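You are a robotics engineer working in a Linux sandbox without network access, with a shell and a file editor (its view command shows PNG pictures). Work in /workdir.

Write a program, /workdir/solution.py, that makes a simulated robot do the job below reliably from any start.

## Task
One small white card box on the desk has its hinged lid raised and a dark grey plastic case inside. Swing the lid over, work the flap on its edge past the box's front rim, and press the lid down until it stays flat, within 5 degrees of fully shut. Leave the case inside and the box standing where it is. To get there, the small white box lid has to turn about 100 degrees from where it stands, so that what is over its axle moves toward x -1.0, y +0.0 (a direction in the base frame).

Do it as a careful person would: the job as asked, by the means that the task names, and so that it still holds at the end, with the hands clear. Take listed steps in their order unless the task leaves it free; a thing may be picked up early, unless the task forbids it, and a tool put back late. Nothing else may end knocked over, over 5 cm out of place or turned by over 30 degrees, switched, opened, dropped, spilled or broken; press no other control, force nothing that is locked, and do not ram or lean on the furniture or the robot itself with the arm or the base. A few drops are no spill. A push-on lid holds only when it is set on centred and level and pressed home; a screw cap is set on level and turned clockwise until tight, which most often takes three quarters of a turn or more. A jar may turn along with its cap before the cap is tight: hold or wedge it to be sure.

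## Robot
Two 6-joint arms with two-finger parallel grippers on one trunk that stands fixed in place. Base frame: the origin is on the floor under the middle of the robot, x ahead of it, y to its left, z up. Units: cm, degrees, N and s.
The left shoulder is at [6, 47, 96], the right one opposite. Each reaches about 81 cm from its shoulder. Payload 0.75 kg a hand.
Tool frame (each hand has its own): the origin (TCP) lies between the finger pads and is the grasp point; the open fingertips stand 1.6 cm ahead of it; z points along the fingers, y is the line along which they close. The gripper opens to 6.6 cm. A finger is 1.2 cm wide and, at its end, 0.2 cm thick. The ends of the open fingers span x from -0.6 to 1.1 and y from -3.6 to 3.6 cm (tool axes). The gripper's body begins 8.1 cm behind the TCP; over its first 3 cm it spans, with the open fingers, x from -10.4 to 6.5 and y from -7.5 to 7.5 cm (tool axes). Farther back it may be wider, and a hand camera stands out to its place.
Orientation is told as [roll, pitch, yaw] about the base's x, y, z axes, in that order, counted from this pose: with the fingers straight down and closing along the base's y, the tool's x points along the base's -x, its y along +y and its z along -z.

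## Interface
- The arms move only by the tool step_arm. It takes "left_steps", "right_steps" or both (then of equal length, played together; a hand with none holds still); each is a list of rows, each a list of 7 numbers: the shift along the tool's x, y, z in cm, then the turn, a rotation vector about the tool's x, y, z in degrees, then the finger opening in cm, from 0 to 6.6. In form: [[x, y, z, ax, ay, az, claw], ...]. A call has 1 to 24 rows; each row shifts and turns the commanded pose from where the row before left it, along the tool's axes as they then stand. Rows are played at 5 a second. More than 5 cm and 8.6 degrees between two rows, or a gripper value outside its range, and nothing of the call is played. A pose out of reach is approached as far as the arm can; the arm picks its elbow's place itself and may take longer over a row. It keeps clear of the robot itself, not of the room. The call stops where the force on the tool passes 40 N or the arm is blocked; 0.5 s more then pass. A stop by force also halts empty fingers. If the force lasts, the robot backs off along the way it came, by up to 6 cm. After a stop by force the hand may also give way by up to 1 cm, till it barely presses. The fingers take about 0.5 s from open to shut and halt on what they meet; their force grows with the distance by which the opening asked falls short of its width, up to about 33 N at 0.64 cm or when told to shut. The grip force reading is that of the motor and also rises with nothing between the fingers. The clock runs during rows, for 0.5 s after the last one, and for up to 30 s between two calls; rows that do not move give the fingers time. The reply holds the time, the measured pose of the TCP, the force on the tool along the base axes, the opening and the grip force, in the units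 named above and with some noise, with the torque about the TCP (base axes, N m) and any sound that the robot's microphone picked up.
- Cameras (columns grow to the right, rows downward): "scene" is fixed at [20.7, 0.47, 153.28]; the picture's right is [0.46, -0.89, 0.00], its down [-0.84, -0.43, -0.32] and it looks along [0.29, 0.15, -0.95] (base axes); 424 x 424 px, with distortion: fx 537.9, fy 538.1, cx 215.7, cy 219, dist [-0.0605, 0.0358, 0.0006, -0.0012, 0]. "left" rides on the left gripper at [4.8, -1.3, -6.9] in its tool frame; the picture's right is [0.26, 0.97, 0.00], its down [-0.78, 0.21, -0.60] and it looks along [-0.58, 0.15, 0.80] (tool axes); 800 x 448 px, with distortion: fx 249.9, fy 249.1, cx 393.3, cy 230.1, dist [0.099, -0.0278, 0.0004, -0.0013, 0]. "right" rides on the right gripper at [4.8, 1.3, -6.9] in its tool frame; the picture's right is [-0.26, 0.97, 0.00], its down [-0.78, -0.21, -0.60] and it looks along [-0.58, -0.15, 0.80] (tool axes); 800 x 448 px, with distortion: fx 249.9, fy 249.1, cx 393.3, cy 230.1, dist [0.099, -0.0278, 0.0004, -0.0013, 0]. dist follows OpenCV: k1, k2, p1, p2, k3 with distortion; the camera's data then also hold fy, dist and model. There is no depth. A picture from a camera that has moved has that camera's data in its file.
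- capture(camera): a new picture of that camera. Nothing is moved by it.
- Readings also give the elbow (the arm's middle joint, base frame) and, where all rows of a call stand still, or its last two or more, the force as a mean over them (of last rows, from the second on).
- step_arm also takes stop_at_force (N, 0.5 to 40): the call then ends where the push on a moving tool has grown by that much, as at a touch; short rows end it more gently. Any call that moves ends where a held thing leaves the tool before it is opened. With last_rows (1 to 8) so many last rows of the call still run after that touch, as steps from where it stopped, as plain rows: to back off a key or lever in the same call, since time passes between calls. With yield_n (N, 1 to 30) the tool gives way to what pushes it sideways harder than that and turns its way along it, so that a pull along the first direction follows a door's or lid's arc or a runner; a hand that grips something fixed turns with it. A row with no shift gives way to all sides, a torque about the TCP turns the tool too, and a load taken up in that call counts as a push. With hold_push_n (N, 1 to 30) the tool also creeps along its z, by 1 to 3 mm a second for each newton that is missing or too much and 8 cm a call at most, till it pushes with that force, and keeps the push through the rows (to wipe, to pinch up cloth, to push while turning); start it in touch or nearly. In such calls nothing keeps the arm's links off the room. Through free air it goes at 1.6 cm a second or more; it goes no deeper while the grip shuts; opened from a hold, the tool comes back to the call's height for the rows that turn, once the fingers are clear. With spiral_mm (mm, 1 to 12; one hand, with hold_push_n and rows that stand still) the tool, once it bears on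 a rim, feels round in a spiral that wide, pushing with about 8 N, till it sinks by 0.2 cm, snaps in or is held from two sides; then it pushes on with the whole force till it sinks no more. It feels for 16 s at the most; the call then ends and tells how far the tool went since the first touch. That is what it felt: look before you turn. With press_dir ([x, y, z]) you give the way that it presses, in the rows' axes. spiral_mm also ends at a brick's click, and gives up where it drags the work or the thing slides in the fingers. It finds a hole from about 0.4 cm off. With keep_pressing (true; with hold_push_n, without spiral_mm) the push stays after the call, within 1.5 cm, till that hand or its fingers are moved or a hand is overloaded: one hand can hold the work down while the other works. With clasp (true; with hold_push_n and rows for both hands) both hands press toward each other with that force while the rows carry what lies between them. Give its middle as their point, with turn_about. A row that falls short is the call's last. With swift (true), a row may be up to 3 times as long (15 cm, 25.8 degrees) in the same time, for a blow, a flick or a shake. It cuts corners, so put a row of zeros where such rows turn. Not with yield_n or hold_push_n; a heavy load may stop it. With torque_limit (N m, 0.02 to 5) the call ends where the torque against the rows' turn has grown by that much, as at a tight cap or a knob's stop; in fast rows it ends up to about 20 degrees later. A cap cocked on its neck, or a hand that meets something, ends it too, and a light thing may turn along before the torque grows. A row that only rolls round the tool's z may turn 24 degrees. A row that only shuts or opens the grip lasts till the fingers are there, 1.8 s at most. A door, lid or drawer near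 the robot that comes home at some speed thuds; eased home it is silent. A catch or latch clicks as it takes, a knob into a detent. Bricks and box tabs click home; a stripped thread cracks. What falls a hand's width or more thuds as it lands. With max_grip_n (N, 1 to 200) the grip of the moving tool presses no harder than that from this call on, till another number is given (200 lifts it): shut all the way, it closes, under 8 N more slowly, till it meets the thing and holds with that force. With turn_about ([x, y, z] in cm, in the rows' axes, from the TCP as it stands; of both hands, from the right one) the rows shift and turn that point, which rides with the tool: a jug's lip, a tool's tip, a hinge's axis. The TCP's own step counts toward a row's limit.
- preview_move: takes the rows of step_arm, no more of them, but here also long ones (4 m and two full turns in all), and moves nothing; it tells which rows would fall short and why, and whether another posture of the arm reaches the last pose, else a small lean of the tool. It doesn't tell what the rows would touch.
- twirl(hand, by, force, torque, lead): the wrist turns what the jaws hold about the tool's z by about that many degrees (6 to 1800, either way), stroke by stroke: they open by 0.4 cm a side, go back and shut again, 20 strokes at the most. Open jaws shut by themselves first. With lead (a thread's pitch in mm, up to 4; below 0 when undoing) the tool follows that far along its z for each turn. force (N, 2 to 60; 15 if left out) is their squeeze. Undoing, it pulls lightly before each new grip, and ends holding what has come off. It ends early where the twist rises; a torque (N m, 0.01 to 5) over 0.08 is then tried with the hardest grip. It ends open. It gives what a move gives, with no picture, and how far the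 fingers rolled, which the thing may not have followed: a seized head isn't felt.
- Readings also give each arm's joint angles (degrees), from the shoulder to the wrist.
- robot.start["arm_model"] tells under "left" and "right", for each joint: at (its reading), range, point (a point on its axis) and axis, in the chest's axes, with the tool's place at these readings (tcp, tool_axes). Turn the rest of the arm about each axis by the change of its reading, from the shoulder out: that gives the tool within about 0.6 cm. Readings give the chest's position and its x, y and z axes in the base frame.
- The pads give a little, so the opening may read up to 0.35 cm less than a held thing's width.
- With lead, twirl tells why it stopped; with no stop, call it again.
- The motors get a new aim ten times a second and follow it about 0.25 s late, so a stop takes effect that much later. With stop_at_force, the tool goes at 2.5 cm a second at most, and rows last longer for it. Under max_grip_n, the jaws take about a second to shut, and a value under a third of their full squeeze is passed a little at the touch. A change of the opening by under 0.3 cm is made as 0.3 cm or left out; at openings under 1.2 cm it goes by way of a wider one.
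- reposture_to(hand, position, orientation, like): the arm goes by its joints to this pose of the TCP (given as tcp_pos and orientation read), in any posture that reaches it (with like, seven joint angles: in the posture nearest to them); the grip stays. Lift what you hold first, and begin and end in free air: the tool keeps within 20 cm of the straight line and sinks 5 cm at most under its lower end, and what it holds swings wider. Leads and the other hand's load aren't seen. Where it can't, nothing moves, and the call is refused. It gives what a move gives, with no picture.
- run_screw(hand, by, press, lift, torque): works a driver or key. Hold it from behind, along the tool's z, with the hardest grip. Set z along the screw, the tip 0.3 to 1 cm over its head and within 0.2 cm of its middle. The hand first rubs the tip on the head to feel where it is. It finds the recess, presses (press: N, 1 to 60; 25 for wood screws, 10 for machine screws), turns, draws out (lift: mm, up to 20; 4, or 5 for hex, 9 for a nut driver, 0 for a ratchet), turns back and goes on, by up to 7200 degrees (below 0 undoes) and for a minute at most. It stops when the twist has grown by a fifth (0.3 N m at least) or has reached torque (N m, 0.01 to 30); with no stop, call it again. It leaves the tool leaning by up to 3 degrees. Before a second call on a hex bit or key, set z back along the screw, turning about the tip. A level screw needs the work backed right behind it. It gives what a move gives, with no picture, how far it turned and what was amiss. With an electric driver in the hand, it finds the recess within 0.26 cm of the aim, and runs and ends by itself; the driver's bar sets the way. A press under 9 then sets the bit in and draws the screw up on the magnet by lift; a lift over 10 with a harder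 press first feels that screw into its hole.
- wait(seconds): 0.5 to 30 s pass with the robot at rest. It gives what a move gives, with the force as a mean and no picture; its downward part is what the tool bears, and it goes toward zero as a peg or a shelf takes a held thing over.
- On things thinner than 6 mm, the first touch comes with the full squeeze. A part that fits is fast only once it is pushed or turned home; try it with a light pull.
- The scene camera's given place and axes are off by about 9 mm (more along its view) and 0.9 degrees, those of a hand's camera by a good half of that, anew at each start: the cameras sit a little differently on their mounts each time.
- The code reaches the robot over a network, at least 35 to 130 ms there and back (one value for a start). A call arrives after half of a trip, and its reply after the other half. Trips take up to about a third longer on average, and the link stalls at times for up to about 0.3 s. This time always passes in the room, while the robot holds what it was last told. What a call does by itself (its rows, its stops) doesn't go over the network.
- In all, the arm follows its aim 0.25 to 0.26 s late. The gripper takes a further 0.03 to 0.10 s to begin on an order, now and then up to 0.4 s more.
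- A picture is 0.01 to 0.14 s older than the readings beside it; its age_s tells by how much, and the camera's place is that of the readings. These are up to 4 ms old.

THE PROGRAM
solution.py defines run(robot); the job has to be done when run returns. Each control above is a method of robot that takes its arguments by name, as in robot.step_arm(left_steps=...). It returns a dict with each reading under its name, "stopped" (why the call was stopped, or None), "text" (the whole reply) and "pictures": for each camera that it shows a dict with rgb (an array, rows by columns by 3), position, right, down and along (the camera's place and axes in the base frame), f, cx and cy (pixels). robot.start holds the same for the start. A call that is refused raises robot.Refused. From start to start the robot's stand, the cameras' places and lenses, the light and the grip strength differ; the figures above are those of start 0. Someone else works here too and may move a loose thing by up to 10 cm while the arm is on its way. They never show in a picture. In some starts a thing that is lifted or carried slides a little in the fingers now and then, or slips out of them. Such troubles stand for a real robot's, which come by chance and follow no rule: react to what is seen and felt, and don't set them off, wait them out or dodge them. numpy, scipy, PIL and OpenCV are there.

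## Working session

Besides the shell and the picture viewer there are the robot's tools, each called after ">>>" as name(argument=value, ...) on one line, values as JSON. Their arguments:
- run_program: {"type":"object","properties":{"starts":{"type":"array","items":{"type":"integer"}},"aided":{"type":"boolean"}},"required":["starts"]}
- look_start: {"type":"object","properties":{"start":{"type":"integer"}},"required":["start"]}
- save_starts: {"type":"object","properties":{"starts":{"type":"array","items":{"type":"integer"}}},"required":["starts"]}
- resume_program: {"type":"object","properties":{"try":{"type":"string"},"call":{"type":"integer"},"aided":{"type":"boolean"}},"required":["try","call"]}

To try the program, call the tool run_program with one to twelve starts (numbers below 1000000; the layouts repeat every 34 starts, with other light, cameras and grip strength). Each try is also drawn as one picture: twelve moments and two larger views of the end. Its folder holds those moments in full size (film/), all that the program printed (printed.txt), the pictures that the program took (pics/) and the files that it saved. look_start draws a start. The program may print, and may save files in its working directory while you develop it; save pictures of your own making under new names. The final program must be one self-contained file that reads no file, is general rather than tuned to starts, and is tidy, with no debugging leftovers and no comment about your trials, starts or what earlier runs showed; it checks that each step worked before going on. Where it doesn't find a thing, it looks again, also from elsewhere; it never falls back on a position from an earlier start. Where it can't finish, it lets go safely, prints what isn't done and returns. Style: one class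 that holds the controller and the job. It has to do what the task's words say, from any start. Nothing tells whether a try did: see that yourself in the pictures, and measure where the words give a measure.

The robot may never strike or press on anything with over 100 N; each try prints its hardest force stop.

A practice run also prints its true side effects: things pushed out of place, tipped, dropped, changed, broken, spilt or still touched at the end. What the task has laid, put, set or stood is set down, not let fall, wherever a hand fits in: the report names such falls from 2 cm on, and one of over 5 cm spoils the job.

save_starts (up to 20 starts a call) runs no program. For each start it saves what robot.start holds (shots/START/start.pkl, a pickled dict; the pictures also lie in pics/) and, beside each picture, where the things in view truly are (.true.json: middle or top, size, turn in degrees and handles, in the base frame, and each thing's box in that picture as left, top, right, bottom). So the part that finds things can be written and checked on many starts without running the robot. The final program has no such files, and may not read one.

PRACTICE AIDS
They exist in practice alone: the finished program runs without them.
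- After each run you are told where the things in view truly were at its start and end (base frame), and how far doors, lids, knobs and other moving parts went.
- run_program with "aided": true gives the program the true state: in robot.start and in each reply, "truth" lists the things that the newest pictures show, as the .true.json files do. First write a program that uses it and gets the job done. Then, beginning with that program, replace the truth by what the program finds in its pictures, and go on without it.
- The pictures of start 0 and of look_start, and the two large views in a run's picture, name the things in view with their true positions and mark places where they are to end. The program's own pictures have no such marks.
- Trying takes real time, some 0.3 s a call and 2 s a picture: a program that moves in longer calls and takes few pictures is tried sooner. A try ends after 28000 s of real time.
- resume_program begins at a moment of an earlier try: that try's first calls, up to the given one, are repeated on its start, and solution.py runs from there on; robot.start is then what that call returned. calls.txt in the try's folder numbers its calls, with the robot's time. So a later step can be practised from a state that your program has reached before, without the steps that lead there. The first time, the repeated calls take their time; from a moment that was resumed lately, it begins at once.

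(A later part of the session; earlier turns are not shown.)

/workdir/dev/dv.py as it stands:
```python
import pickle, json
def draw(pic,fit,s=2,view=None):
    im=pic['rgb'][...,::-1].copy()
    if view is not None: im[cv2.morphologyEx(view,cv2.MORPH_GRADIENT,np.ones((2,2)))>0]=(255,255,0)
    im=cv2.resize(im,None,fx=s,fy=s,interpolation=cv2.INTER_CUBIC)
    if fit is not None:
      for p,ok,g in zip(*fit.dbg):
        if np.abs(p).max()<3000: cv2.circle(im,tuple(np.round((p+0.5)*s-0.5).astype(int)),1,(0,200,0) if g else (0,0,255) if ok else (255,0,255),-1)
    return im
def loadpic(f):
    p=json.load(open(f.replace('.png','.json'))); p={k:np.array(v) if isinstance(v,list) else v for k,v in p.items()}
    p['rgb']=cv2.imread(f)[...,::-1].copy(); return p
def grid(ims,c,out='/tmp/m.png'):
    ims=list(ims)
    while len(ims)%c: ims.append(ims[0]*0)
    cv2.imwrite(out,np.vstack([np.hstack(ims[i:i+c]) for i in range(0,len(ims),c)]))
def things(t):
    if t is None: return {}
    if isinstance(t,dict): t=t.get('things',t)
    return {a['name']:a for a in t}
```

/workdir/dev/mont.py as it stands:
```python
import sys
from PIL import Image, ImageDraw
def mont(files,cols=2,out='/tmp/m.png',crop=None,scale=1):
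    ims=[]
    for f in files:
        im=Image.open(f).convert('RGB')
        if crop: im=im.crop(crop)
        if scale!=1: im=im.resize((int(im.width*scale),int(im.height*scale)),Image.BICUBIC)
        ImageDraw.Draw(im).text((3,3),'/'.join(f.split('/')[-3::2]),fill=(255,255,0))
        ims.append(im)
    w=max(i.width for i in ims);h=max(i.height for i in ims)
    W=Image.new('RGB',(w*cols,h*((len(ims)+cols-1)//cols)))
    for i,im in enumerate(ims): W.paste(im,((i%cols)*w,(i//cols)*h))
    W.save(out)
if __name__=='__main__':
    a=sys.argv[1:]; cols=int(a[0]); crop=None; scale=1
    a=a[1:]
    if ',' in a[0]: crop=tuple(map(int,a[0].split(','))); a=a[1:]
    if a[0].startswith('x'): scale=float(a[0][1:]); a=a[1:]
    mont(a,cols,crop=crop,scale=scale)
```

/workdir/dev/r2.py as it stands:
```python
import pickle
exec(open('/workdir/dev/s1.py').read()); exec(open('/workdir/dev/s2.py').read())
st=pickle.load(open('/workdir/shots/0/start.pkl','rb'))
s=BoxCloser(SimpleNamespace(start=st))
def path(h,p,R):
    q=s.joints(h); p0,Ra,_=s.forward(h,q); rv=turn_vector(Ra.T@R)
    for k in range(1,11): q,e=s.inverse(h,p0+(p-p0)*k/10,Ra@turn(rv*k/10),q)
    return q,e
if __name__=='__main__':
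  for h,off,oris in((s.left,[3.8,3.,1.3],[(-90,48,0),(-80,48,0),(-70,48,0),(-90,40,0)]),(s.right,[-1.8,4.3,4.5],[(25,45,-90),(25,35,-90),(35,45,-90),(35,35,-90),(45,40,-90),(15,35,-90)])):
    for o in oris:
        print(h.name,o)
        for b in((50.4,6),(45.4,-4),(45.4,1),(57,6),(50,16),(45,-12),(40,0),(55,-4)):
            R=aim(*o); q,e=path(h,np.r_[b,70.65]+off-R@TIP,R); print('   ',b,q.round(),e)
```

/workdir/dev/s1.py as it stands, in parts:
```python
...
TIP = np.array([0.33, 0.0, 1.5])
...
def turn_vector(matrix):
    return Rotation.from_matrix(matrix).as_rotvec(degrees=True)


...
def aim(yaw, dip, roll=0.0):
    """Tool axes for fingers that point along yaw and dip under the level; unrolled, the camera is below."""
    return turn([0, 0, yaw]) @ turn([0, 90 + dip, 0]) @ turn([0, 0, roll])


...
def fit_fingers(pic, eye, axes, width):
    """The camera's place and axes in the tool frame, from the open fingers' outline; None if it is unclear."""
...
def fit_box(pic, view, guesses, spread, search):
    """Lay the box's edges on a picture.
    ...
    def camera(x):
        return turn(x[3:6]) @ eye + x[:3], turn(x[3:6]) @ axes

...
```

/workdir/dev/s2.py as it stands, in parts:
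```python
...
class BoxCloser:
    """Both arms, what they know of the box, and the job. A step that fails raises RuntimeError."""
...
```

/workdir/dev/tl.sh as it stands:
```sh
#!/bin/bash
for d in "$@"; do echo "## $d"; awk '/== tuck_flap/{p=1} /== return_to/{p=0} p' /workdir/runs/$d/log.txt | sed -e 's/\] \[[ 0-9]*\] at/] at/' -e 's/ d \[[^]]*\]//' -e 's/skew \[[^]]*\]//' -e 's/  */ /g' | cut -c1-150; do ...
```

>>> run_program(starts=[4,5,6], aided=true)

```text
start 4: the program ran to its end; ended at 78 s after 68 calls; force stops 0; side effects: none; picture: runs/017_start4/film.png
truly, at the start (base frame, cm): small white box lid middle [49.0, -3.9, 76.4], turned to 99.6 degrees (shut 0.0, open 150.0); small white box tuck flap middle [49.1, -3.9, 79.5], turned to -36.6 degrees (shut -40.0, open 20.0); brown camera box middle [50.5, -4.9, 73.0], turned -91.0 degrees; board case middle [45.5, -4.0, 72.0], turned -90.0 degrees; brown camera box lid middle [52.0, -4.9, 73.0], turned to -0.0 degrees (shut 0.0, open 150.0); small white box middle [45.4, -4.0, 71.9], turned -90.0 degrees; headphones middle [64.6, -13.9, 74.4], turned -90.0 degrees; right ear cup middle [61.7, -6.9, 75.6], turned to 0.0 degrees (shut 0.0, open 25.0); left ear cup middle [67.5, -6.9, 75.6], turned to -0.0 degrees (shut 0.0, open -25.0); headphone pouch middle [69.5, -9.2, 71.2], turned -90.0 degrees; desk crank middle [35.7, -0.4, 60.2], turned to -0.0 degrees (shut 0.0, open 14400.0); computer mouse middle [40.8, 25.5, 59.0], turned -77.0 degrees
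truly, at the end (base frame, cm): small white box lid middle [45.8, -5.3, 73.3], turned to 0.6 degrees (shut 0.0, open 150.0); small white box middle [45.8, -5.3, 71.9], turned -97.0 degrees; brown camera box middle [51.0, -5.1, 73.0], turned -87.0 degrees; brown camera box lid middle [52.5, -5.0, 73.0], turned to -0.0 degrees (shut 0.0, open 150.0); desk crank middle [35.7, -0.4, 60.2], turned to -0.0 degrees (shut 0.0, open 14400.0); right ear cup middle [61.7, -6.9, 75.6], turned to 0.0 degrees (shut 0.0, open 25.0); left ear cup middle [67.5, -6.9, 75.6], turned to -0.0 degrees (shut 0.0, open -25.0); computer mouse middle [40.8, 25.5, 59.0], turned -77.0 degrees; headphones middle [64.6, -13.9, 74.4], turned -90.0 degrees; mouse mat middle [43.9, 25.4, 56.9], turned -90.0 degrees; headphone pouch middle [69.5, -9.2, 71.2], turned -90.0 degrees; right speaker grille middle [76.1, 18.3, 84.9], turned -91.0 degrees; right speaker middle [84.8, 18.2, 83.6], turned -91.0 degrees
truly, parts that move: small white box lid turns from 0 (shut) to 150 (open) degrees: 99.6 at the start, 0.6 to 99.6 on the way, 0.6 at the end; small white box tuck flap turns from -40 (shut) to 20 (open) degrees: -36.6 at the start, -36.9 to 20 on the way, 0.5 at the end; brown camera box lid turns from 0 (shut) to 150 (open) degrees: -0 at the start, -0 to -0 on the way, -0 at the end; right ear cup turns from 0 (shut) to 25 (open) degrees: 0 at the start, 0 to 0 on the way, 0 at the end; left ear cup turns from 0 (shut) to -25 (open) degrees: -0 at the start, -0 to -0 on the way, -0 at the end; desk crank turns from 0 (shut) to 14400 (open) degrees: -0 at the start, -0 to -0 on the way, -0 at the end; right key slides from 0 (shut) to 4 (open) mm: -0 at the start, -0 to -0 on the way, -0 at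 the end; down key slides from 0 (shut) to 4 (open) mm: -0 at the start, -0 to -0 on the way, -0 at the end
surve  100.0/34 (99.6/-36.6); swing  17.7/37 (17.4/-36.9); tuck_ True 8.4/-6 (7.8/4.8); surve  1.1/36 (0.6/0.5);

start 5: the program ran to its end; ended at 83 s after 74 calls; force stops 0; side effects: none; picture: runs/017_start5/film.png
truly, at the start (base frame, cm): small white box lid middle [49.0, 1.1, 76.4], turned to 99.6 degrees (shut 0.0, open 150.0); small white box tuck flap middle [49.1, 1.1, 79.5], turned to -36.6 degrees (shut -40.0, open 20.0); board case middle [45.5, 1.0, 72.0], turned -90.0 degrees; small white box middle [45.4, 1.0, 71.9], turned -90.0 degrees; brown camera box middle [50.5, 0.1, 73.0], turned -91.0 degrees; brown camera box lid middle [52.0, 0.1, 73.0], turned to -0.0 degrees (shut 0.0, open 150.0); right ear cup middle [61.7, -1.9, 75.6], turned to 0.0 degrees (shut 0.0, open 25.0); desk crank middle [35.7, 4.6, 60.2], turned to -0.0 degrees (shut 0.0, open 14400.0); headphones middle [64.6, -8.9, 74.4], turned -90.0 degrees; left ear cup middle [67.5, -1.9, 75.6], turned to -0.0 degrees (shut 0.0, open -25.0)
truly, at the end (base frame, cm): small white box lid middle [45.6, 1.2, 73.3], turned to -0.0 degrees (shut 0.0, open 150.0); small white box middle [45.6, 1.2, 71.9], turned -93.0 degrees; brown camera box middle [50.5, 0.1, 73.0], turned -91.0 degrees; brown camera box lid middle [52.0, 0.1, 73.0], turned to -0.0 degrees (shut 0.0, open 150.0); desk crank middle [35.7, 4.6, 60.2], turned to -0.0 degrees (shut 0.0, open 14400.0); right ear cup middle [61.7, -1.9, 75.6], turned to 0.0 degrees (shut 0.0, open 25.0); left ear cup middle [67.5, -1.9, 75.6], turned to -0.0 degrees (shut 0.0, open -25.0);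 computer mouse middle [40.8, 30.5, 59.0], turned -77.0 degrees; mouse mat middle [43.9, 30.4, 56.9], turned -90.0 degrees; headphones middle [64.6, -8.9, 74.4], turned -90.0 degrees; headphone pouch middle [69.5, -4.2, 71.2], turned -90.0 degrees; right speaker grille middle [76.1, 23.3, 84.9], turned -91.0 degrees; right key middle [34.6, 42.0, 59.3], slid to -0.0 (shut 0.0, open 0.4); Up key middle [36.5, 43.9, 59.4], slid to -0.0 (shut 0.0, open 0.4); down key middle [34.6, 43.9, 59.3], slid to -0.0 (shut 0.0, open 0.4); left key middle [34.6, 45.8, 59.3], slid to -0.0 (shut 0.0, open 0.4)
truly, parts that move: small white box lid turns from 0 (shut) to 150 (open) degrees: 99.6 at the start, -0 to 99.6 on the way, -0 at the end; small white box tuck flap turns from -40 (shut) to 20 (open) degrees: -36.6 at the start, -36.9 to 20 on the way, -0.2 at the end; brown camera box lid turns from 0 (shut) to 150 (open) degrees: -0 at the start, -0 to -0 on the way, -0 at the end; right ear cup turns from 0 (shut) to 25 (open) degrees: 0 at the start, 0 to 0 on the way, 0 at the end; desk crank turns from 0 (shut) to 14400 (open) degrees: -0 at the start, -0 to -0 on the way, -0 at the end; left ear cup turns from 0 (shut) to -25 (open) degrees: -0 at the start, -0 to -0 on the way, -0 at the end; right key slides from 0 (shut) to 4 (open) mm: -0 at the start, -0 to -0 on the way, -0 at the end; Up key slides from 0 (shut) to 4 (open) mm: -0 at the start, -0 to -0 on the way, -0 at the end
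surve  100.1/35 (99.6/-36.6); swing  20.3/37 (20.2/-36.9); tuck_ True 6.0/-5 (5.4/3.9); surve  0.5/-3 (-0.0/-0.2);

start 6: the program crashed; ended at 14 s after 13 calls; force stops 0; side effects: none; picture: runs/017_start6/film.png
truly, at the start (base frame, cm): small white box lid middle [54.0, 6.1, 76.4], turned to 99.6 degrees (shut 0.0, open 150.0); small white box tuck flap middle [54.1, 6.1, 79.5], turned to -36.6 degrees (shut -40.0, open 20.0); board case middle [50.5, 6.0, 72.0], turned -90.0 degrees; small white box middle [50.4, 6.0, 71.9], turned -90.0 degrees; brown camera box middle [55.5, 5.1, 73.0], turned -91.0 degrees; brown camera box lid middle [57.0, 5.1, 73.0], turned to -0.0 degrees (shut 0.0, open 150.0); right ear cup middle [66.7, 3.1, 75.6], turned to 0.0 degrees (shut 0.0, open 25.0); headphones middle [69.6, -3.9, 74.4], turned -90.0 degrees; desk crank middle [40.7, 9.6, 60.2], turned to -0.0 degrees (shut 0.0, open 14400.0); computer mouse middle [45.8, 35.5, 59.0], turned -77.0 degrees; left ear cup middle [72.5, 3.1, 75.6], turned to -0.0 degrees (shut 0.0, open -25.0); mouse mat middle [48.9, 35.4, 56.9], turned -90.0 degrees; right speaker grille middle [81.1, 28.3, 84.9], turned -91.0 degrees; headphone pouch middle [74.5, 0.8, 71.2], turned -90.0 degrees; right key middle [39.6, 47.0, 59.3], slid to -0.0 (shut 0.0, open 0.4); Up key middle [41.5, 48.9, 59.4], slid to -0.0 (shut 0.0, open 0.4)
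truly, at the end (base frame, cm): small white box lid middle [54.0, 6.1, 76.4], turned to 99.6 degrees (shut 0.0, open 150.0); small white box tuck flap middle [54.1, 6.1, 79.5], turned to -36.6 degrees (shut -40.0, open 20.0); board case middle [50.5, 6.0, 72.0], turned -90.0 degrees; small white box middle [50.4, 6.0, 71.9], turned -90.0 degrees; brown camera box middle [55.5, 5.1, 73.0], turned -91.0 degrees; brown camera box lid middle [57.0, 5.1, 73.0], turned to -0.0 degrees (shut 0.0, open 150.0); desk crank middle [40.7, 9.6, 60.2], turned to -0.0 degrees (shut 0.0, open 14400.0); right ear cup middle [66.7, 3.1, 75.6], turned to 0.0 degrees (shut 0.0, open 25.0); headphones middle [69.6, -3.9, 74.4], turned -90.0 degrees; left ear cup middle [72.5, 3.1, 75.6], turned to -0.0 degrees (shut 0.0, open -25.0); computer mouse middle [45.8, 35.5, 59.0], turned -77.0 degrees; mouse mat middle [48.9, 35.4, 56.9], turned -90.0 degrees; right speaker grille middle [81.1, 28.3, 84.9], turned -91.0 degrees; headphone pouch middle [74.5, 0.8, 71.2], turned -90.0 degrees; right key middle [39.6, 47.0, 59.3], slid to -0.0 (shut 0.0, open 0.4); Up key middle [41.5, 48.9, 59.4], slid to -0.0 (shut 0.0, open 0.4)
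truly, parts that move: small white box lid turns from 0 (shut) to 150 (open) degrees: 99.6 at the start, 99.6 to 99.6 on the way, 99.6 at the end; small white box tuck flap turns from -40 (shut) to 20 (open) degrees: -36.6 at the start, -36.6 to -36.6 on the way, -36.6 at the end; brown camera box lid turns from 0 (shut) to 150 (open) degrees: -0 at the start, -0 to -0 on the way, -0 at the end; right ear cup turns from 0 (shut) to 25 (open) degrees: 0 at the start, 0 to 0 on the way, 0 at the end; desk crank turns from 0 (shut) to 14400 (open) degrees: -0 at the start, -0 to -0 on the way, -0 at the end; left ear cup turns from 0 (shut) to -25 (open) degrees: -0 at the start, -0 to -0 on the way, -0 at the end; right key slides from 0 (shut) to 4 (open) mm: -0 at the start, -0 to -0 on the way, -0 at the end; Up key slides from 0 (shut) to 4 (open) mm: -0 at the start, -0 to -0 on the way, -0 at the end
Traceback (most recent call last):
  File "solution.py", line 808, in run
    One(robot).run()
    ~~~~~~~~~~~~~~^^
  File "solution.py", line 802, in run
    self.take_posts(); self.survey()
    ~~~~~~~~~~~~~~~^^
  File "solution.py", line 794, in f
    self.stage=name; self.out('==',name); r=getattr(BoxCloser,name)(self,*a,**k)
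                                            ~~~~~~~~~~~~~~~~~~~~~~~^^^^^^^^^^^^^
  File "solution.py", line 591, in take_posts
    self.calibrate(hand)
    ~~~~~~~~~~~~~~^^^^^^
  File "solution.py", line 548, in calibrate
    raise RuntimeError(f"the {hand.name} camera does not show its fingertips clearly")
RuntimeError: the left camera does not show its fingertips clearly
```

```bash
cd /workdir && dev/tl.sh 017_start4 017_start5; ls runs/017_start6/pics; cat runs/017_start6/log.txt
```

```text
## 017_start4
== tuck_flap
t=40.1 r -> [-5.5 0.5 5.5] err [ 0.03 -0.11 0.01] 
 #16 r ok lid 16.8 sp 37 [80 55 36] at [-5.51 0.56 5.54] TRUE [45.4, -4.0, 71.9] -90.0 lid 16.7 splay 36.9
t=42.1 r -> [-4.28 2.6 4.42] err [ 0.02 -0.07 -0.17] 
 #17 r ok lid 16.9 sp 36 [69 46 31] at [-4.28 2.64 4.24] TRUE [45.4, -4.0, 71.9] -90.0 lid 16.7 splay 36.9
t=43.4 r -> [-3.41 3.15 4.16] err [-0.01 0. -0.05] 
 #18 r ok lid 17.1 sp 36 [36 43 22] at [-3.43 3.21 4.13] s 0.85 o 0.39 TRUE [45.4, -4.0, 71.9] -90.0 lid 16.7 splay 36.9
t=46.0 r -> [-2.79 3.3 3.97] err [-0.02 -0.01 0.01] 
 #19 r ok lid 16.0 sp 21 [36 41 21] at [-2.94 3.23 3.99] s 0.42 o 0.18 TRUE [45.5, -4.0, 71.9] -90.0 lid 15.9 splay 25.1
t=48.1 r -> [-2.49 3.3 3.77] err [-0.29 0.1 -0.07] 
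 #20 r ok lid 12.8 sp 8 [35 43 23] at [-2.83 3.31 3.68] s 0.27 o 0.12 TRUE [45.5, -3.9, 72.0] -91.0 lid 12.3 splay 9.4
t=49.6 r -> [-2.39 3.3 3.74] err [-0.3 0.18 -0.09] 
 #21 r ok lid 13.4 sp 2 [61 42 24] at [-2.78 3.35 3.69] s 0.30 o 0.09 TRUE [45.6, -3.7, 72.0] -92.0 lid 12.3 splay 4.6
t=51.2 r -> [-2.29 3.3 3.71] err [-0.32 0.2 -0.01] 
 #22 r ok lid 9.9 sp -19 [59 46 26] at [-2.72 3.3 3.62] s -0.02 o 0.03 TRUE [45.6, -3.7, 72.0] -92.0 lid 13.0 splay -9.9
t=53.3 r -> [-2.38 3.3 3.23] err [-0.2 0.08 -0.08] 
 #23 r ok lid 11.0 sp -20 [56 61 24] at [-2.64 3.51 3.15] s 0.56 o 0.07 TRUE [45.7, -3.7, 72.0] -92.0 lid 9.9 splay -20.0
t=55.2 r -> [-2.4 3.3 2.85] err [-0.19 0.25 -0.05] 
 #24 r ok lid 8.6 sp -18 [50 60 0] at [-2.63 3.58 2.8 ] s 0.67 o 0.04 TRUE [45.7, -3.7, 72.0] -92.0 lid 7.5 splay -20.0
t=56.9 r -> [-2.41 3.3 2.63] err [0.13 0.27 0.27] 
 #25 r ok lid 9.1 sp -18 [40 24 0] at [-2.75 3.4 3.01] s 0.50 o 0.13 TRUE [45.7, -5.3, 71.9] -97.0 lid 7.8 splay -4.8
t=59.3 r -> [-3.75 3.1 3.21] err [-0.01 -0.05 0.05] 
 #26 r ok lid 8.4 sp -6 [34 40 2] at [-3.91 4.4 3.29] TRUE [45.8, -5.3, 71.9] -97.0 lid 7.8 splay -4.8
== press_lid
t=61.7 r -> [-2.3 0.5 4.4] err [ 0. -0.05 -0.04] 
 #27 r ok lid 8.3 sp -6 [63 67 0] at [-1.86 0.7 4.26] s -0.86 o -0.80 TRUE [45.8, -5.3, 71.9] -97.0 lid 7.8 splay -4.8
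t=64.6 r -> [-2.3 0.5 3.3] err [ 0.09 -0.02 0.19] 
t=66.7 r -> [-2.3 0.5 3.05] err [ 0.04 -0.04 0.12] 
 #28 r ok lid 2.1 sp -6 [33 61 0] at [-2.34 0.3 3.14] s -0.31 o -0.44 TRUE [45.8, -5.3, 71.9] -97.0 lid 1.8 splay -1.5
t=69.5 r -> [-2.3 0.5 2.85] err [0.03 0.19 0.13] 
 #29 r ok lid 0.9 sp -6 [31 45 0] at [-2.28 0.68 3.02] s -0.29 o -0.50 TRUE [45.8, -5.3, 71.9] -97.0 lid 0.7 splay -0.5
t=71.6 r -> [-2.6 0.4 4.2] err [0.13 0.03 0.14] 
## 017_start5
== tuck_flap
t=39.0 r -> [-5.5 0.5 5.5] err [ 0.05 -0.1 -0.14] 
 #17 r ok lid 20.2 sp 36 [78 51 29] at [-5.47 0.35 5.27] TRUE [45.4, 1.0, 71.9] -90.0 lid 20.1 splay 36.9
t=41.0 r -> [-4.16 2.6 4.86] err [ 0.02 0.12 -0.11] 
 #18 r ok lid 20.3 sp 35 [62 43 29] at [-4.13 2.79 4.66] s 1.39 o 1.00 TRUE [45.4, 1.0, 71.9] -90.0 lid 20.1 splay 36.9
t=42.1 r -> [-3.31 3.15 4.55] err [-0.06 0.06 0.05] 
 #19 r ok lid 20.6 sp 35 [58 42 24] at [-3.38 3.25 4.59] s 0.85 o 0.49 TRUE [45.4, 1.0, 71.9] -90.0 lid 20.1 splay 36.9
t=44.6 r -> [-2.7 3.3 4.32] err [-0.09 0.02 -0. ] 
 #20 r ok lid 21.0 sp 24 [57 38 22] at [-2.87 3.32 4.31] s 0.61 o 0.07 TRUE [45.4, 1.1, 71.9] -90.0 lid 20.0 splay 22.3
t=46.8 r -> [-2.46 3.3 3.89] err [-0.2 0.15 -0.05] 
 #21 r ok lid 14.6 sp 8 [54 43 22] at [-2.77 3.34 3.85] s 0.28 o 0.09 TRUE [45.5, 1.1, 72.0] -91.0 lid 13.6 splay 9.1
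t=48.5 r -> [-2.37 3.3 3.86] err [-0.32 0.34 -0.09] 
 #22 r ok lid 13.7 sp 3 [54 43 23] at [-2.79 3.35 3.72] s 0.30 o 0.10 TRUE [45.5, 1.3, 72.0] -93.0 lid 13.1 splay 3.2
t=50.5 r -> [-2.27 3.3 3.83] err [-0.31 0.15 -0.07] 
 #23 r ok lid 10.5 sp -17 [50 43 24] at [-2.7 3.29 3.75] s -0.10 o 0.02 TRUE [45.6, 1.3, 72.0] -92.0 lid 14.0 splay -8.2
t=52.8 r -> [-2.36 3.3 3.35] err [-0.22 0.08 -0.1 ] 
 #24 r ok lid 11.3 sp -19 [46 58 22] at [-2.64 3.5 3.23] s 0.51 o 0.06 TRUE [45.7, 1.3, 72.0] -92.0 lid 11.0 splay -20.0
t=54.6 r -> [-2.4 3.3 2.97] err [-0.24 0.32 0.02] 
 #25 r ok lid 9.1 sp -12 [47 57 0] at [-2.66 3.51 2.96] s 0.56 o 0.00 TRUE [45.6, 1.4, 72.0] -93.0 lid 9.2 splay -20.0
t=57.1 r -> [-2.41 3.3 2.63] err [-0.21 0.17 0.05] 
 #26 r ok lid 7.3 sp -12 [41 57 0] at [-2.72 3.76 2.76] s 0.58 o 0.05 TRUE [45.8, 1.2, 72.0] -92.0 lid 6.9 splay -16.0
t=59.5 r -> [-3.72 3.46 2.96] err [-0.05 0.06 -0.22] 
 #27 r ok lid 6.0 sp -5 [36 39 1] at [-3.63 3.41 2.8 ] s 0.42 o 0.89 TRUE [45.6, 1.2, 71.9] -93.0 lid 5.4 splay -3.9
== press_lid
t=61.8 r -> [-2.3 0.5 4.4] err [-0.23 0.11 -0.02] 
 #28 r ok lid 6.3 sp -5 [31 67 0] at [-2.3 0.71 4.42] s -1.20 o -0.39 TRUE [45.6, 1.2, 71.9] -93.0 lid 5.4 splay -3.9
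t=64.1 r -> [-2.3 0.5 3.3] err [0.24 0.3 0.2 ] 
t=67.1 r -> [-2.3 0.5 3.05] err [0.24 0.22 0.14] 
 #29 r ok lid 2.9 sp -5 [27 58 0] at [-2.04 0.74 3.19] s -0.28 o -0.72 TRUE [45.6, 1.2, 71.9] -93.0 lid 2.1 splay -1.7
t=69.6 r -> [-2.3 0.5 2.85] err [0.31 0.23 0.24] 
 #30 r ok lid 2.3 sp -5 [28 45 0] at [-1.98 0.72 3.11] s -0.25 o -0.78 TRUE [45.6, 1.2, 71.9] -93.0 lid 1.2 splay -1.0
t=72.1 r -> [-2.3 0.5 2.7] err [0.36 0.24 0.37] 
 #31 r ok lid 1.9 sp -5 [27 45 0] at [-1.93 0.76 3.07] s -0.25 o -0.84 TRUE [45.6, 1.2, 71.9] -93.0 lid 0.9 splay -0.7
t=74.2 r -> [-2.3 0.5 2.55] err [0.38 0.29 0.42] 
 #32 r ok lid 1.2 sp -5 [28 44 0] at [-1.93 0.75 2.99] s -0.23 o -0.84 TRUE [45.6, 1.2, 71.9] -93.0 lid -0.0 splay 0.2
t=76.4 r -> [-2.6 0.4 4.2] err [-0.2 0.12 0.03] 
000_left.json
000_left.png
000_right.json
000_right.png
000_scene.json
000_scene.png
001_scene.json
001_scene.png
003_right.json
003_right.png
006_left.json
006_left.png
008_left.json
008_left.png
010_left.json
010_left.png
012_left.json
012_left.png
015_left.json
015_left.png
== take_posts
scene True [50.4  6.9 70.6] 0.8 TRUE [50.4, 6.0, 71.9] -90.0 lid 99.6 splay 36.6
t=5.0 r -> [-9. -3. 12.] err [0.06 0.06 0.11]  
t=8.6 l -> [-3. 16. 12.] err [-0.09 -0.09  0.19]  
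t=9.7 l -> [-6. 19. 12.] err [-0.02 -0.11  0.3 ]  
t=11.1 l -> [-6. 13. 14.] err [ 0.16 -0.04 -0.03]  
t=12.4 l -> [-1. 20. 14.] err [-0.05 -0.08 -0.02]  
t=14.0 l -> [-3. 11. 15.] err [ 0.06 -0.07  0.05]  
```

```bash
cd /workdir && cat > dev/r4.py <<'E'
exec(open('/workdir/dev/r2.py').read().split("if __name__")[0])
h=s.left
for b in((50.4,6),(45.4,-4),(45.4,1)):
    print(b)
    for yaw in(-90,-95,-100,-105,-110):
        row=[]
        for dip in(40,44,48,55,62):
            R=aim(yaw,dip); q,e=path(h,np.r_[b,70.65]+[4.2,3.3,1.5]-R@TIP,R)
            row.append('%4.0f %4.0f %4.0f %s'%(q[1],q[2],q[4],' ' if e else 'X'))
        print('  ',yaw,' |'.join(row))
for o in[(-90,48,0),(-100,48,0),(-100,48,10),(-100,48,-10),(-95,48,15),(-95,48,-15),(-90,48,25),(-90,48,-25)]:
    R=aim(*o); sy=-np.sign(R[0,1]); n=R@[0,sy*np.cos(.39),np.sin(.39)]
    print(o,'normal',n.round(2),'block',([3.9,3.5,1.7]+R@[-9,0,-11]).round(1),'cam',([3.9,3.5,1.7]+R@[4.8,-1.3,-8.4]).round(1))
E
python3 dev/r4.py; python3 dev/mont.py 2 runs/017_start6/pics/006_left.png runs/017_start6/pics/010_left.png runs/017_start6/pics/012_left.png runs/017_start6/pics/015_left.png
```

```text
(50.4, 6)
   -90   63   65   50   |  62   64   49   |  61   63   49   |  61   60   50   |  62   55   53  
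   -95   65   59   56   |  64   59   55   |  64   58   54   |  63   55   55   |  64   51   57  
   -100   68   53   62   |  67   52   60   |  66   52   60   |  66   50   60   |  66   46   61  
   -105   70   45   68 X |  70   45   67 X |  70   45   66   |  69   43   65   |  69   41   66  
   -110   70   37   74 X |  70   37   73 X |  70   37   72 X |  70   36   71 X |  70   34   72 X
(45.4, -4)
   -90   64   62   42   |  63   61   42   |  63   58   42   |  64   53   46   |  67   45   52  
   -95   66   57   48   |  66   55   47   |  66   53   48   |  67   48   51   |  69   40   57  
   -100   69   51   54   |  69   49   53   |  69   47   54   |  69   42   56   |  70   35   62 X
   -105   70   43   60 X |  70   42   60 X |  70   40   60 X |  70   35   62 X |  70   29   67 X
   -110   70   35   66 X |  70   34   66 X |  70   32   67 X |  70   28   68 X |  70   19   74 X
(45.4, 1)
   -90   59   73   43   |  58   72   42   |  58   70   42   |  58   67   43   |  59   62   46  
   -95   61   69   48   |  60   68   47   |  60   66   47   |  60   63   47   |  60   58   50  
   -100   63   63   54   |  62   63   52   |  62   62   52   |  61   59   52   |  62   55   54  
   -105   66   57   59   |  65   57   58   |  64   56   57   |  64   54   57   |  64   51   59  
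   -110   69   50   65   |  68   50   64   |  67   50   63   |  66   48   62   |  66   46   63  
(-90, 48, 0) normal [-0.92 -0.25 -0.28] block [ 3.9  4.2 15.9] cam [ 2.6 12.7  4.7]
(-100, 48, 0) normal [-0.96 -0.09 -0.28] block [ 4.   4.2 15.9] cam [ 4.2 12.8  4.7]
(-100, 48, 10) normal [-0.92  0.03 -0.39] block [ 2.5  4.5 15.8] cam [ 5.1 12.7  4.6]
(-100, 48, -10) normal [-0.96 -0.21 -0.18] block [ 5.6  4.  15.8] cam [ 3.4 12.7  4.9]
(-95, 48, 15) normal [-0.9   0.   -0.44] block [ 1.7  4.6 15.7] cam [ 4.7 12.8  4.6]
(-95, 48, -15) normal [-0.93 -0.35 -0.12] block [ 6.3  4.2 15.7] cam [ 2.2 12.5  5.1]
(-90, 48, 25) normal [-0.84  0.04 -0.54] block [ 0.1  4.8 15.3] cam [ 4.8 12.8  4.7]
(-90, 48, -25) normal [-0.84 -0.54 -0.02] block [ 7.7  4.8 15.3] cam [ 0.7 11.9  5.4]
```

View /tmp/m.png

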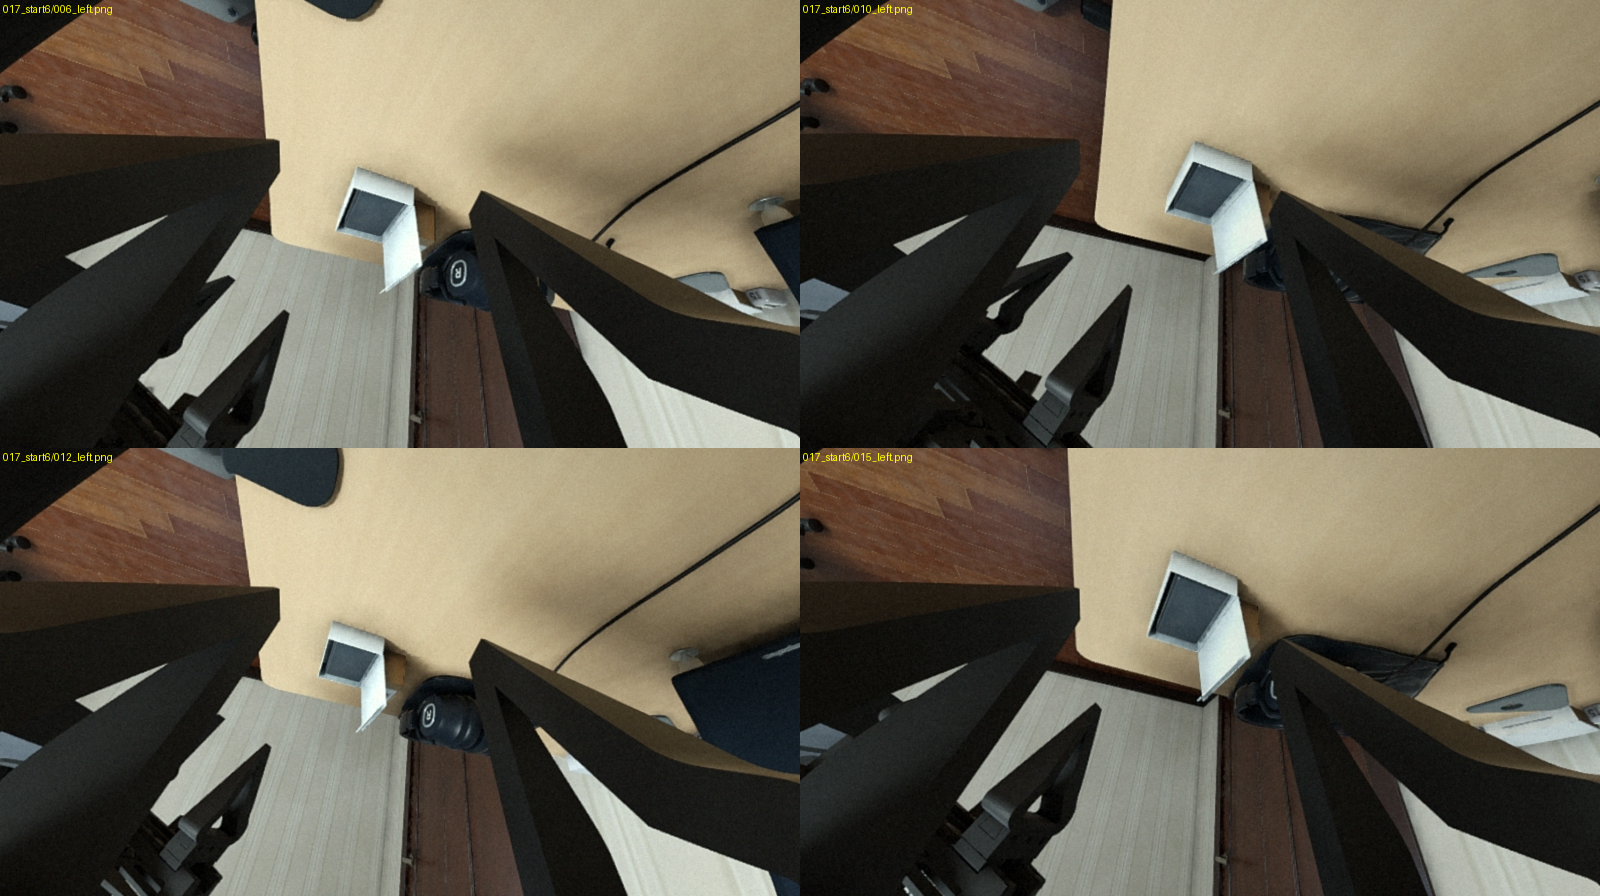

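```bash
cd /workdir && cat > dev/f4.py <<'E'
import sys,glob,pickle
exec(open('/workdir/dev/s1.py').read()); exec(open('/workdir/dev/s2.py').read()); exec(open('/workdir/dev/dv.py').read())
ims=[]
for run in sys.argv[1:]:
    n=int(run.split('start')[1]); st=pickle.load(open(f'/workdir/shots/{n}/start.pkl','rb'))
    s=BoxCloser(SimpleNamespace(start=st))
    for h in(s.left,s.right):
        L=st['pictures'][h.name]['rgb']
        for f in sorted(glob.glob(f'/workdir/runs/{run}/pics/*_{h.name}.png'))[1:6]:
            pic=loadpic(f); L=np.maximum(L,pic['rgb'])
            m=fit_fingers({**pic,'rgb':L},h.eye,h.camera,6.59)
            print(run,f[-13:],fit_fingers.dbg.astype(int).tolist(),m and (m[0].round(2),turn_vector(m[1]@h.camera.T).round(1)))
            if m: break
        ims.append(L[...,::-1])
grid(ims[:4],2)
E
python3 dev/f4.py 017_start6 017_start4 017_start5
```

```text
017_start6 /006_left.png [[8, 20, 8], [8, 15, 20]] None
017_start6 /008_left.png [[8, 20, 8], [8, 15, 20]] None
017_start6 /010_left.png [[8, 20, 8], [8, 15, 20]] None
017_start6 /012_left.png [[8, 20, 9], [8, 15, 20]] None
017_start6 /015_left.png [[8, 20, 9], [8, 15, 20]] None
017_start6 003_right.png [[8, 18, 20], [8, 20, 19]] (array([ 4.61,  1.12, -7.43]), array([ 0.1, -0. ,  0. ]))
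017_start4 /006_left.png [[8, 18, 19], [8, 17, 20]] (array([ 5.44, -1.18, -6.45]), array([0.1, 0.4, 0.4]))
017_start4 003_right.png [[8, 17, 20], [8, 18, 17]] (array([ 5.04,  1.32, -7.63]), array([-0.3,  0.2,  0.3]))
017_start5 /006_left.png [[8, 20, 20], [8, 15, 20]] (array([ 4.55, -1.01, -7.13]), array([-0.4, -0.1,  0. ]))
017_start5 003_right.png [[5, 20, 18], [8, 14, 11]] (array([ 4.86,  0.73, -8.  ]), array([ 0.4, -0.6, -0. ]))
```

View /tmp/m.png

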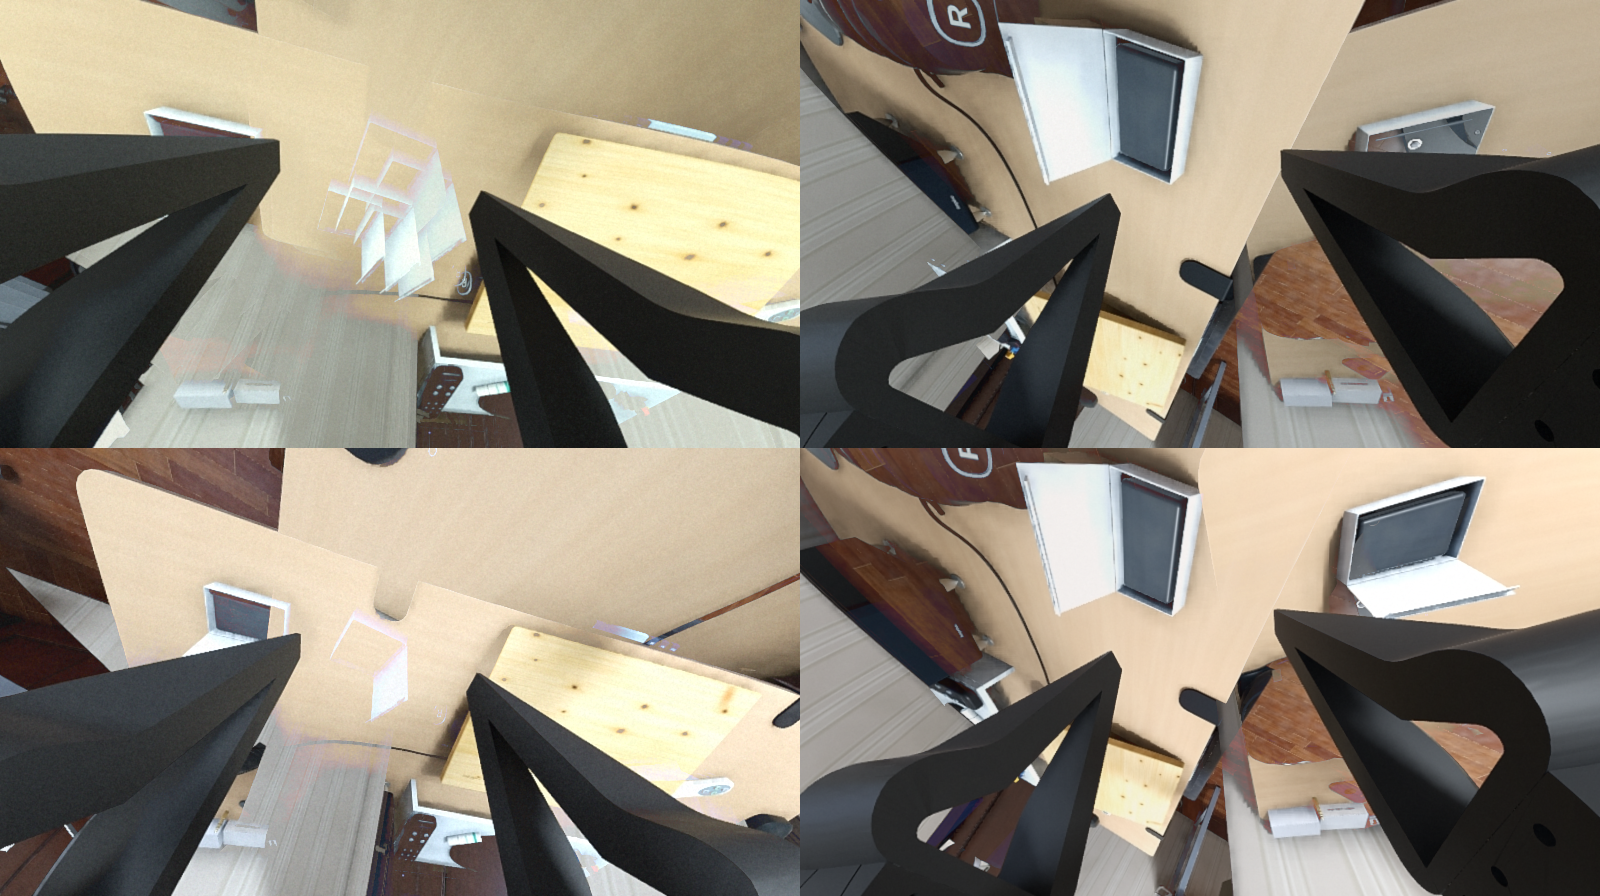

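```bash
cd /workdir && cat dev/show.py dev/rp2.py; python3 dev/mont.py 2 runs/017_start4/fit_021.jpg runs/017_start4/fit_022.jpg runs/017_start4/fit_023.jpg runs/017_start4/fit_024.jpg
```

```text
import pickle,glob,sys,os
exec(open(os.environ.get('S1','/workdir/dev/s1.py')).read()); exec(open('/workdir/dev/dv.py').read())
np.set_printoptions(precision=2,suppress=True,linewidth=220)
ims=[]
for a in sys.argv[1:]:
    run,st,n=a.split(':'); f=f'runs/{int(run):03d}_start{st}/fit_{int(n):03d}.pkl'
    pic,view,g,sp,se,T,cam,stage=pickle.load(open(f,'rb'))[:8]; view=view.astype(np.float32)
    r=fit_box(pic,view,g,sp,se)
    print(a,stage,'lid %.1f splay %.0f'%(r.lid,r.splay),r.hits,r.shown,'true',T.get('small white box lid',{}).get('now'),T.get('small white box tuck flap',{}).get('now'))
    im=draw(pic,r,2,view); x0=int(np.clip(np.median(r.dbg[0][:,0])*2-400,0,800)); im=im[:600,x0:x0+800].copy(); cv2.putText(im,a,(5,20),0,0.7,(0,255,255),2); ims.append(im)
grid(ims,2)
import pickle,glob,sys,os
from multiprocessing import Pool
exec(open(os.environ.get('S1','/workdir/dev/s1.py')).read()); exec(open('/workdir/dev/dv.py').read())
cv2.setNumThreads(1)
np.set_printoptions(precision=2,suppress=True,linewidth=220)
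def one(f):
    pic,view,g,sp,se,T,cam,stage=pickle.load(open(f,'rb'))[:8]; view=view.astype(np.float32)
    r=fit_box(pic,view,g,sp,se)
    return f,cam,stage,se,r.lid,r.splay,T.get('small white box lid',{}).get('now',np.nan),-T.get('small white box tuck flap',{}).get('now',np.nan),r.hits,r.shown,r.eye
if __name__=='__main__':
    fs=sorted(sum([glob.glob(a+'/fit_*.pkl') for a in sys.argv[1:]],[]))
    R=Pool(os.cpu_count()).map(one,fs); pickle.dump(R,open('/tmp/rp2.pkl','wb'))
    for key in sorted({(r[1],r[2]) for r in R}):
        S=[r for r in R if (r[1],r[2])==key and r[3]<50]
        if not S: continue
        el=np.array([r[4]-r[6] for r in S]); es=np.array([r[5]-r[7] for r in S]); sh=np.array([r[8][0]/max(r[9][0],1) for r in S]); al=np.array([r[8].sum()/max(r[9].sum(),1) for r in S])
        print('%-6s %-12s n=%3d lid err %5.2f ± %.2f max %.1f | splay %5.1f ± %.1f max %.0f | tray share mean %.2f min %.2f all min %.2f  minhits %d'%(*key,len(S),np.nanmean(el),np.nanstd(el),np.nanmax(abs(el)),np.nanmean(es),np.nanstd(es),np.nanmax(abs(es)),sh.mean(),sh.min(),al.min(),min(r[8][0] for r in S)),S[int(np.nanargmax(abs(el)))][0][5:-4],S[int(sh.argmin())][0][5:-4])
```

View /tmp/m.png

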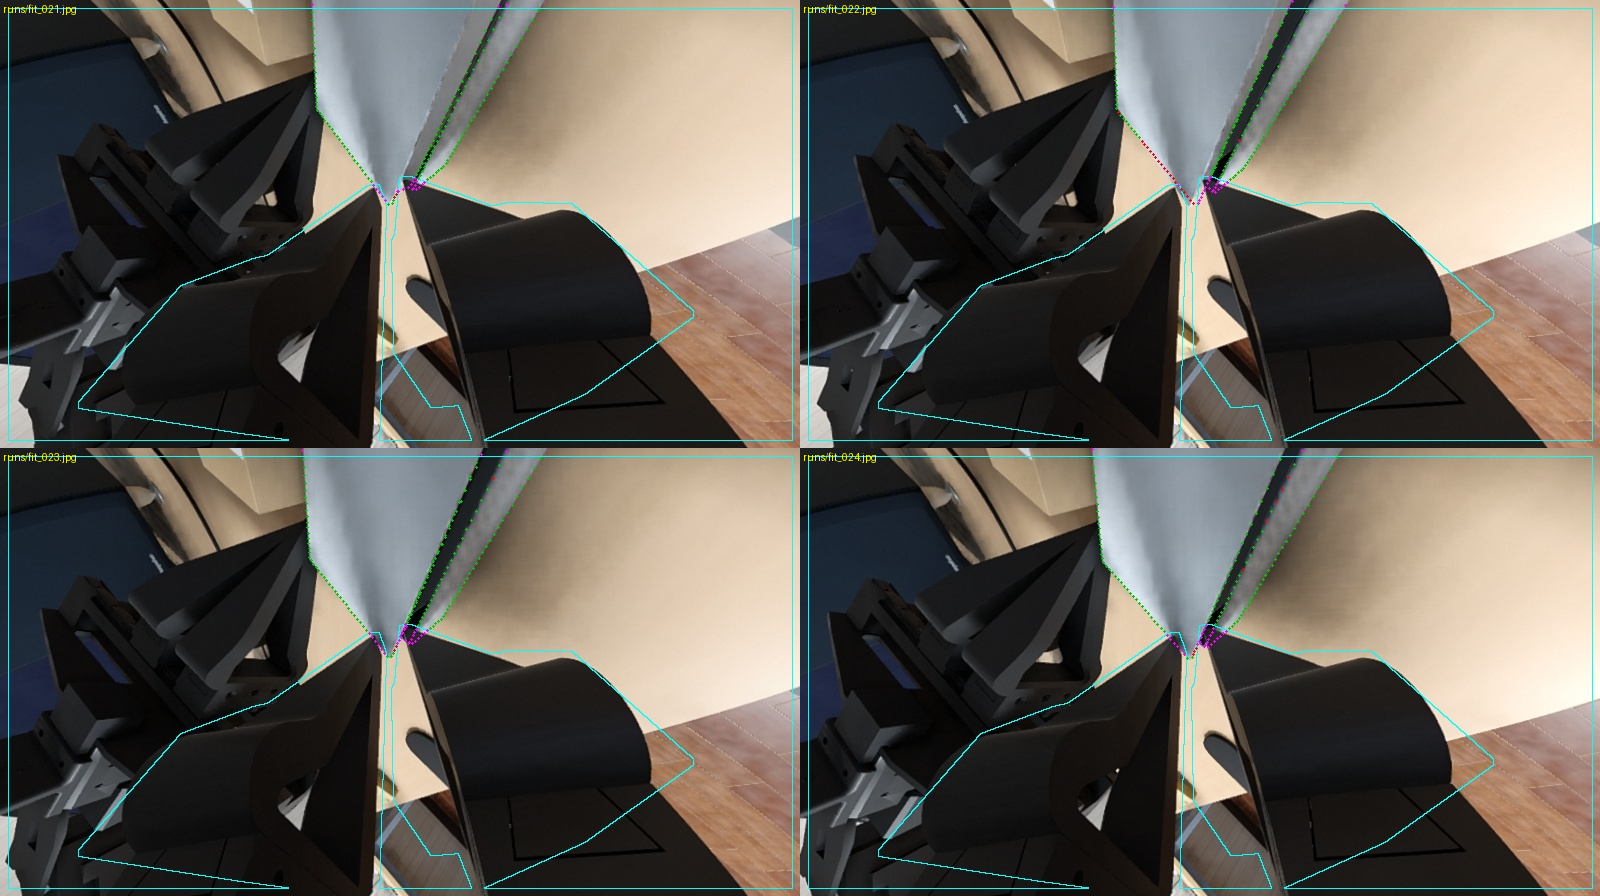

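```bash
cd /workdir && cat > dev/q1.py <<'E'
import pickle,glob,sys,os
exec(open('/workdir/dev/s1.py').read()); exec(open('/workdir/dev/dv.py').read())
for run,ns in(('017_start4',range(20,25)),('017_start5',range(21,27))):
  for n in ns:
    pic,view,g,sp,se,T,cam,stage=pickle.load(open(f'runs/{run}/fit_{n:03d}.pkl','rb'))[:8]; view=view.astype(np.float32)
    tl,ts=T['small white box lid']['now'],-T['small white box tuck flap']['now']
    out=[]
    for ls in(3,1,0.5):
      for off in((-0.7,0.7,2.1,3.5),(-3.3,-1.9,-0.5,0.9)):
        G=[(g[0][0],g[0][1],tl+o,s) for o in off for s in(-19,-11,-4,3,10)]
        r=fit_box(pic,view,G,list(sp[:6])+[ls,5],se); out.append('%5.1f/%4.0f'%(r.lid,r.splay))
    print(run,n,'true %5.1f/%4.0f |'%(tl,ts),'  '.join(out))
E
python3 dev/q1.py
```

```text
017_start4 20 true  12.3/   9 |  12.8/   8   12.8/   8   12.8/   7   12.9/   8   12.9/   8   13.0/   8
017_start4 21 true  12.3/   5 |  13.4/   3   13.4/   3   13.4/   2   13.4/   3   13.3/   2   13.4/   2
017_start4 22 true  13.0/ -10 |  10.0/ -19    9.9/ -19   10.1/ -19   10.0/ -19   11.1/ -19   10.3/ -19
017_start4 23 true   9.9/ -20 |  11.0/ -20   11.0/ -20   11.0/ -20   10.9/ -20   11.2/ -20   10.9/ -20
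017_start4 24 true   7.5/ -20 |   8.6/ -19    8.5/ -19    8.7/ -19    8.4/ -19    8.8/ -19    8.0/ -19
017_start5 21 true  13.6/   9 |  14.2/   8   14.5/   7   15.0/   8   14.5/   7   16.4/  13   14.5/   7
017_start5 22 true  13.1/   3 |  13.7/   3   13.7/   3   13.9/   4   13.7/   3   14.5/   5   13.8/   3
017_start5 23 true  14.0/  -8 |  10.4/ -17   10.5/ -17   11.1/ -17   11.1/ -17   12.1/ -18   12.3/ -17
017_start5 24 true  11.0/ -20 |  11.3/ -19   11.3/ -19   11.3/ -19   11.3/ -19   11.4/ -19   11.5/ -19
017_start5 25 true   9.2/ -20 |   9.1/ -11    9.1/ -11    9.3/ -11    9.1/ -11   10.3/ -16    9.4/ -16
017_start5 26 true   6.9/ -16 |   7.3/ -19    7.3/ -19    7.4/ -19    7.5/ -19    7.5/ -19    7.6/ -19
```

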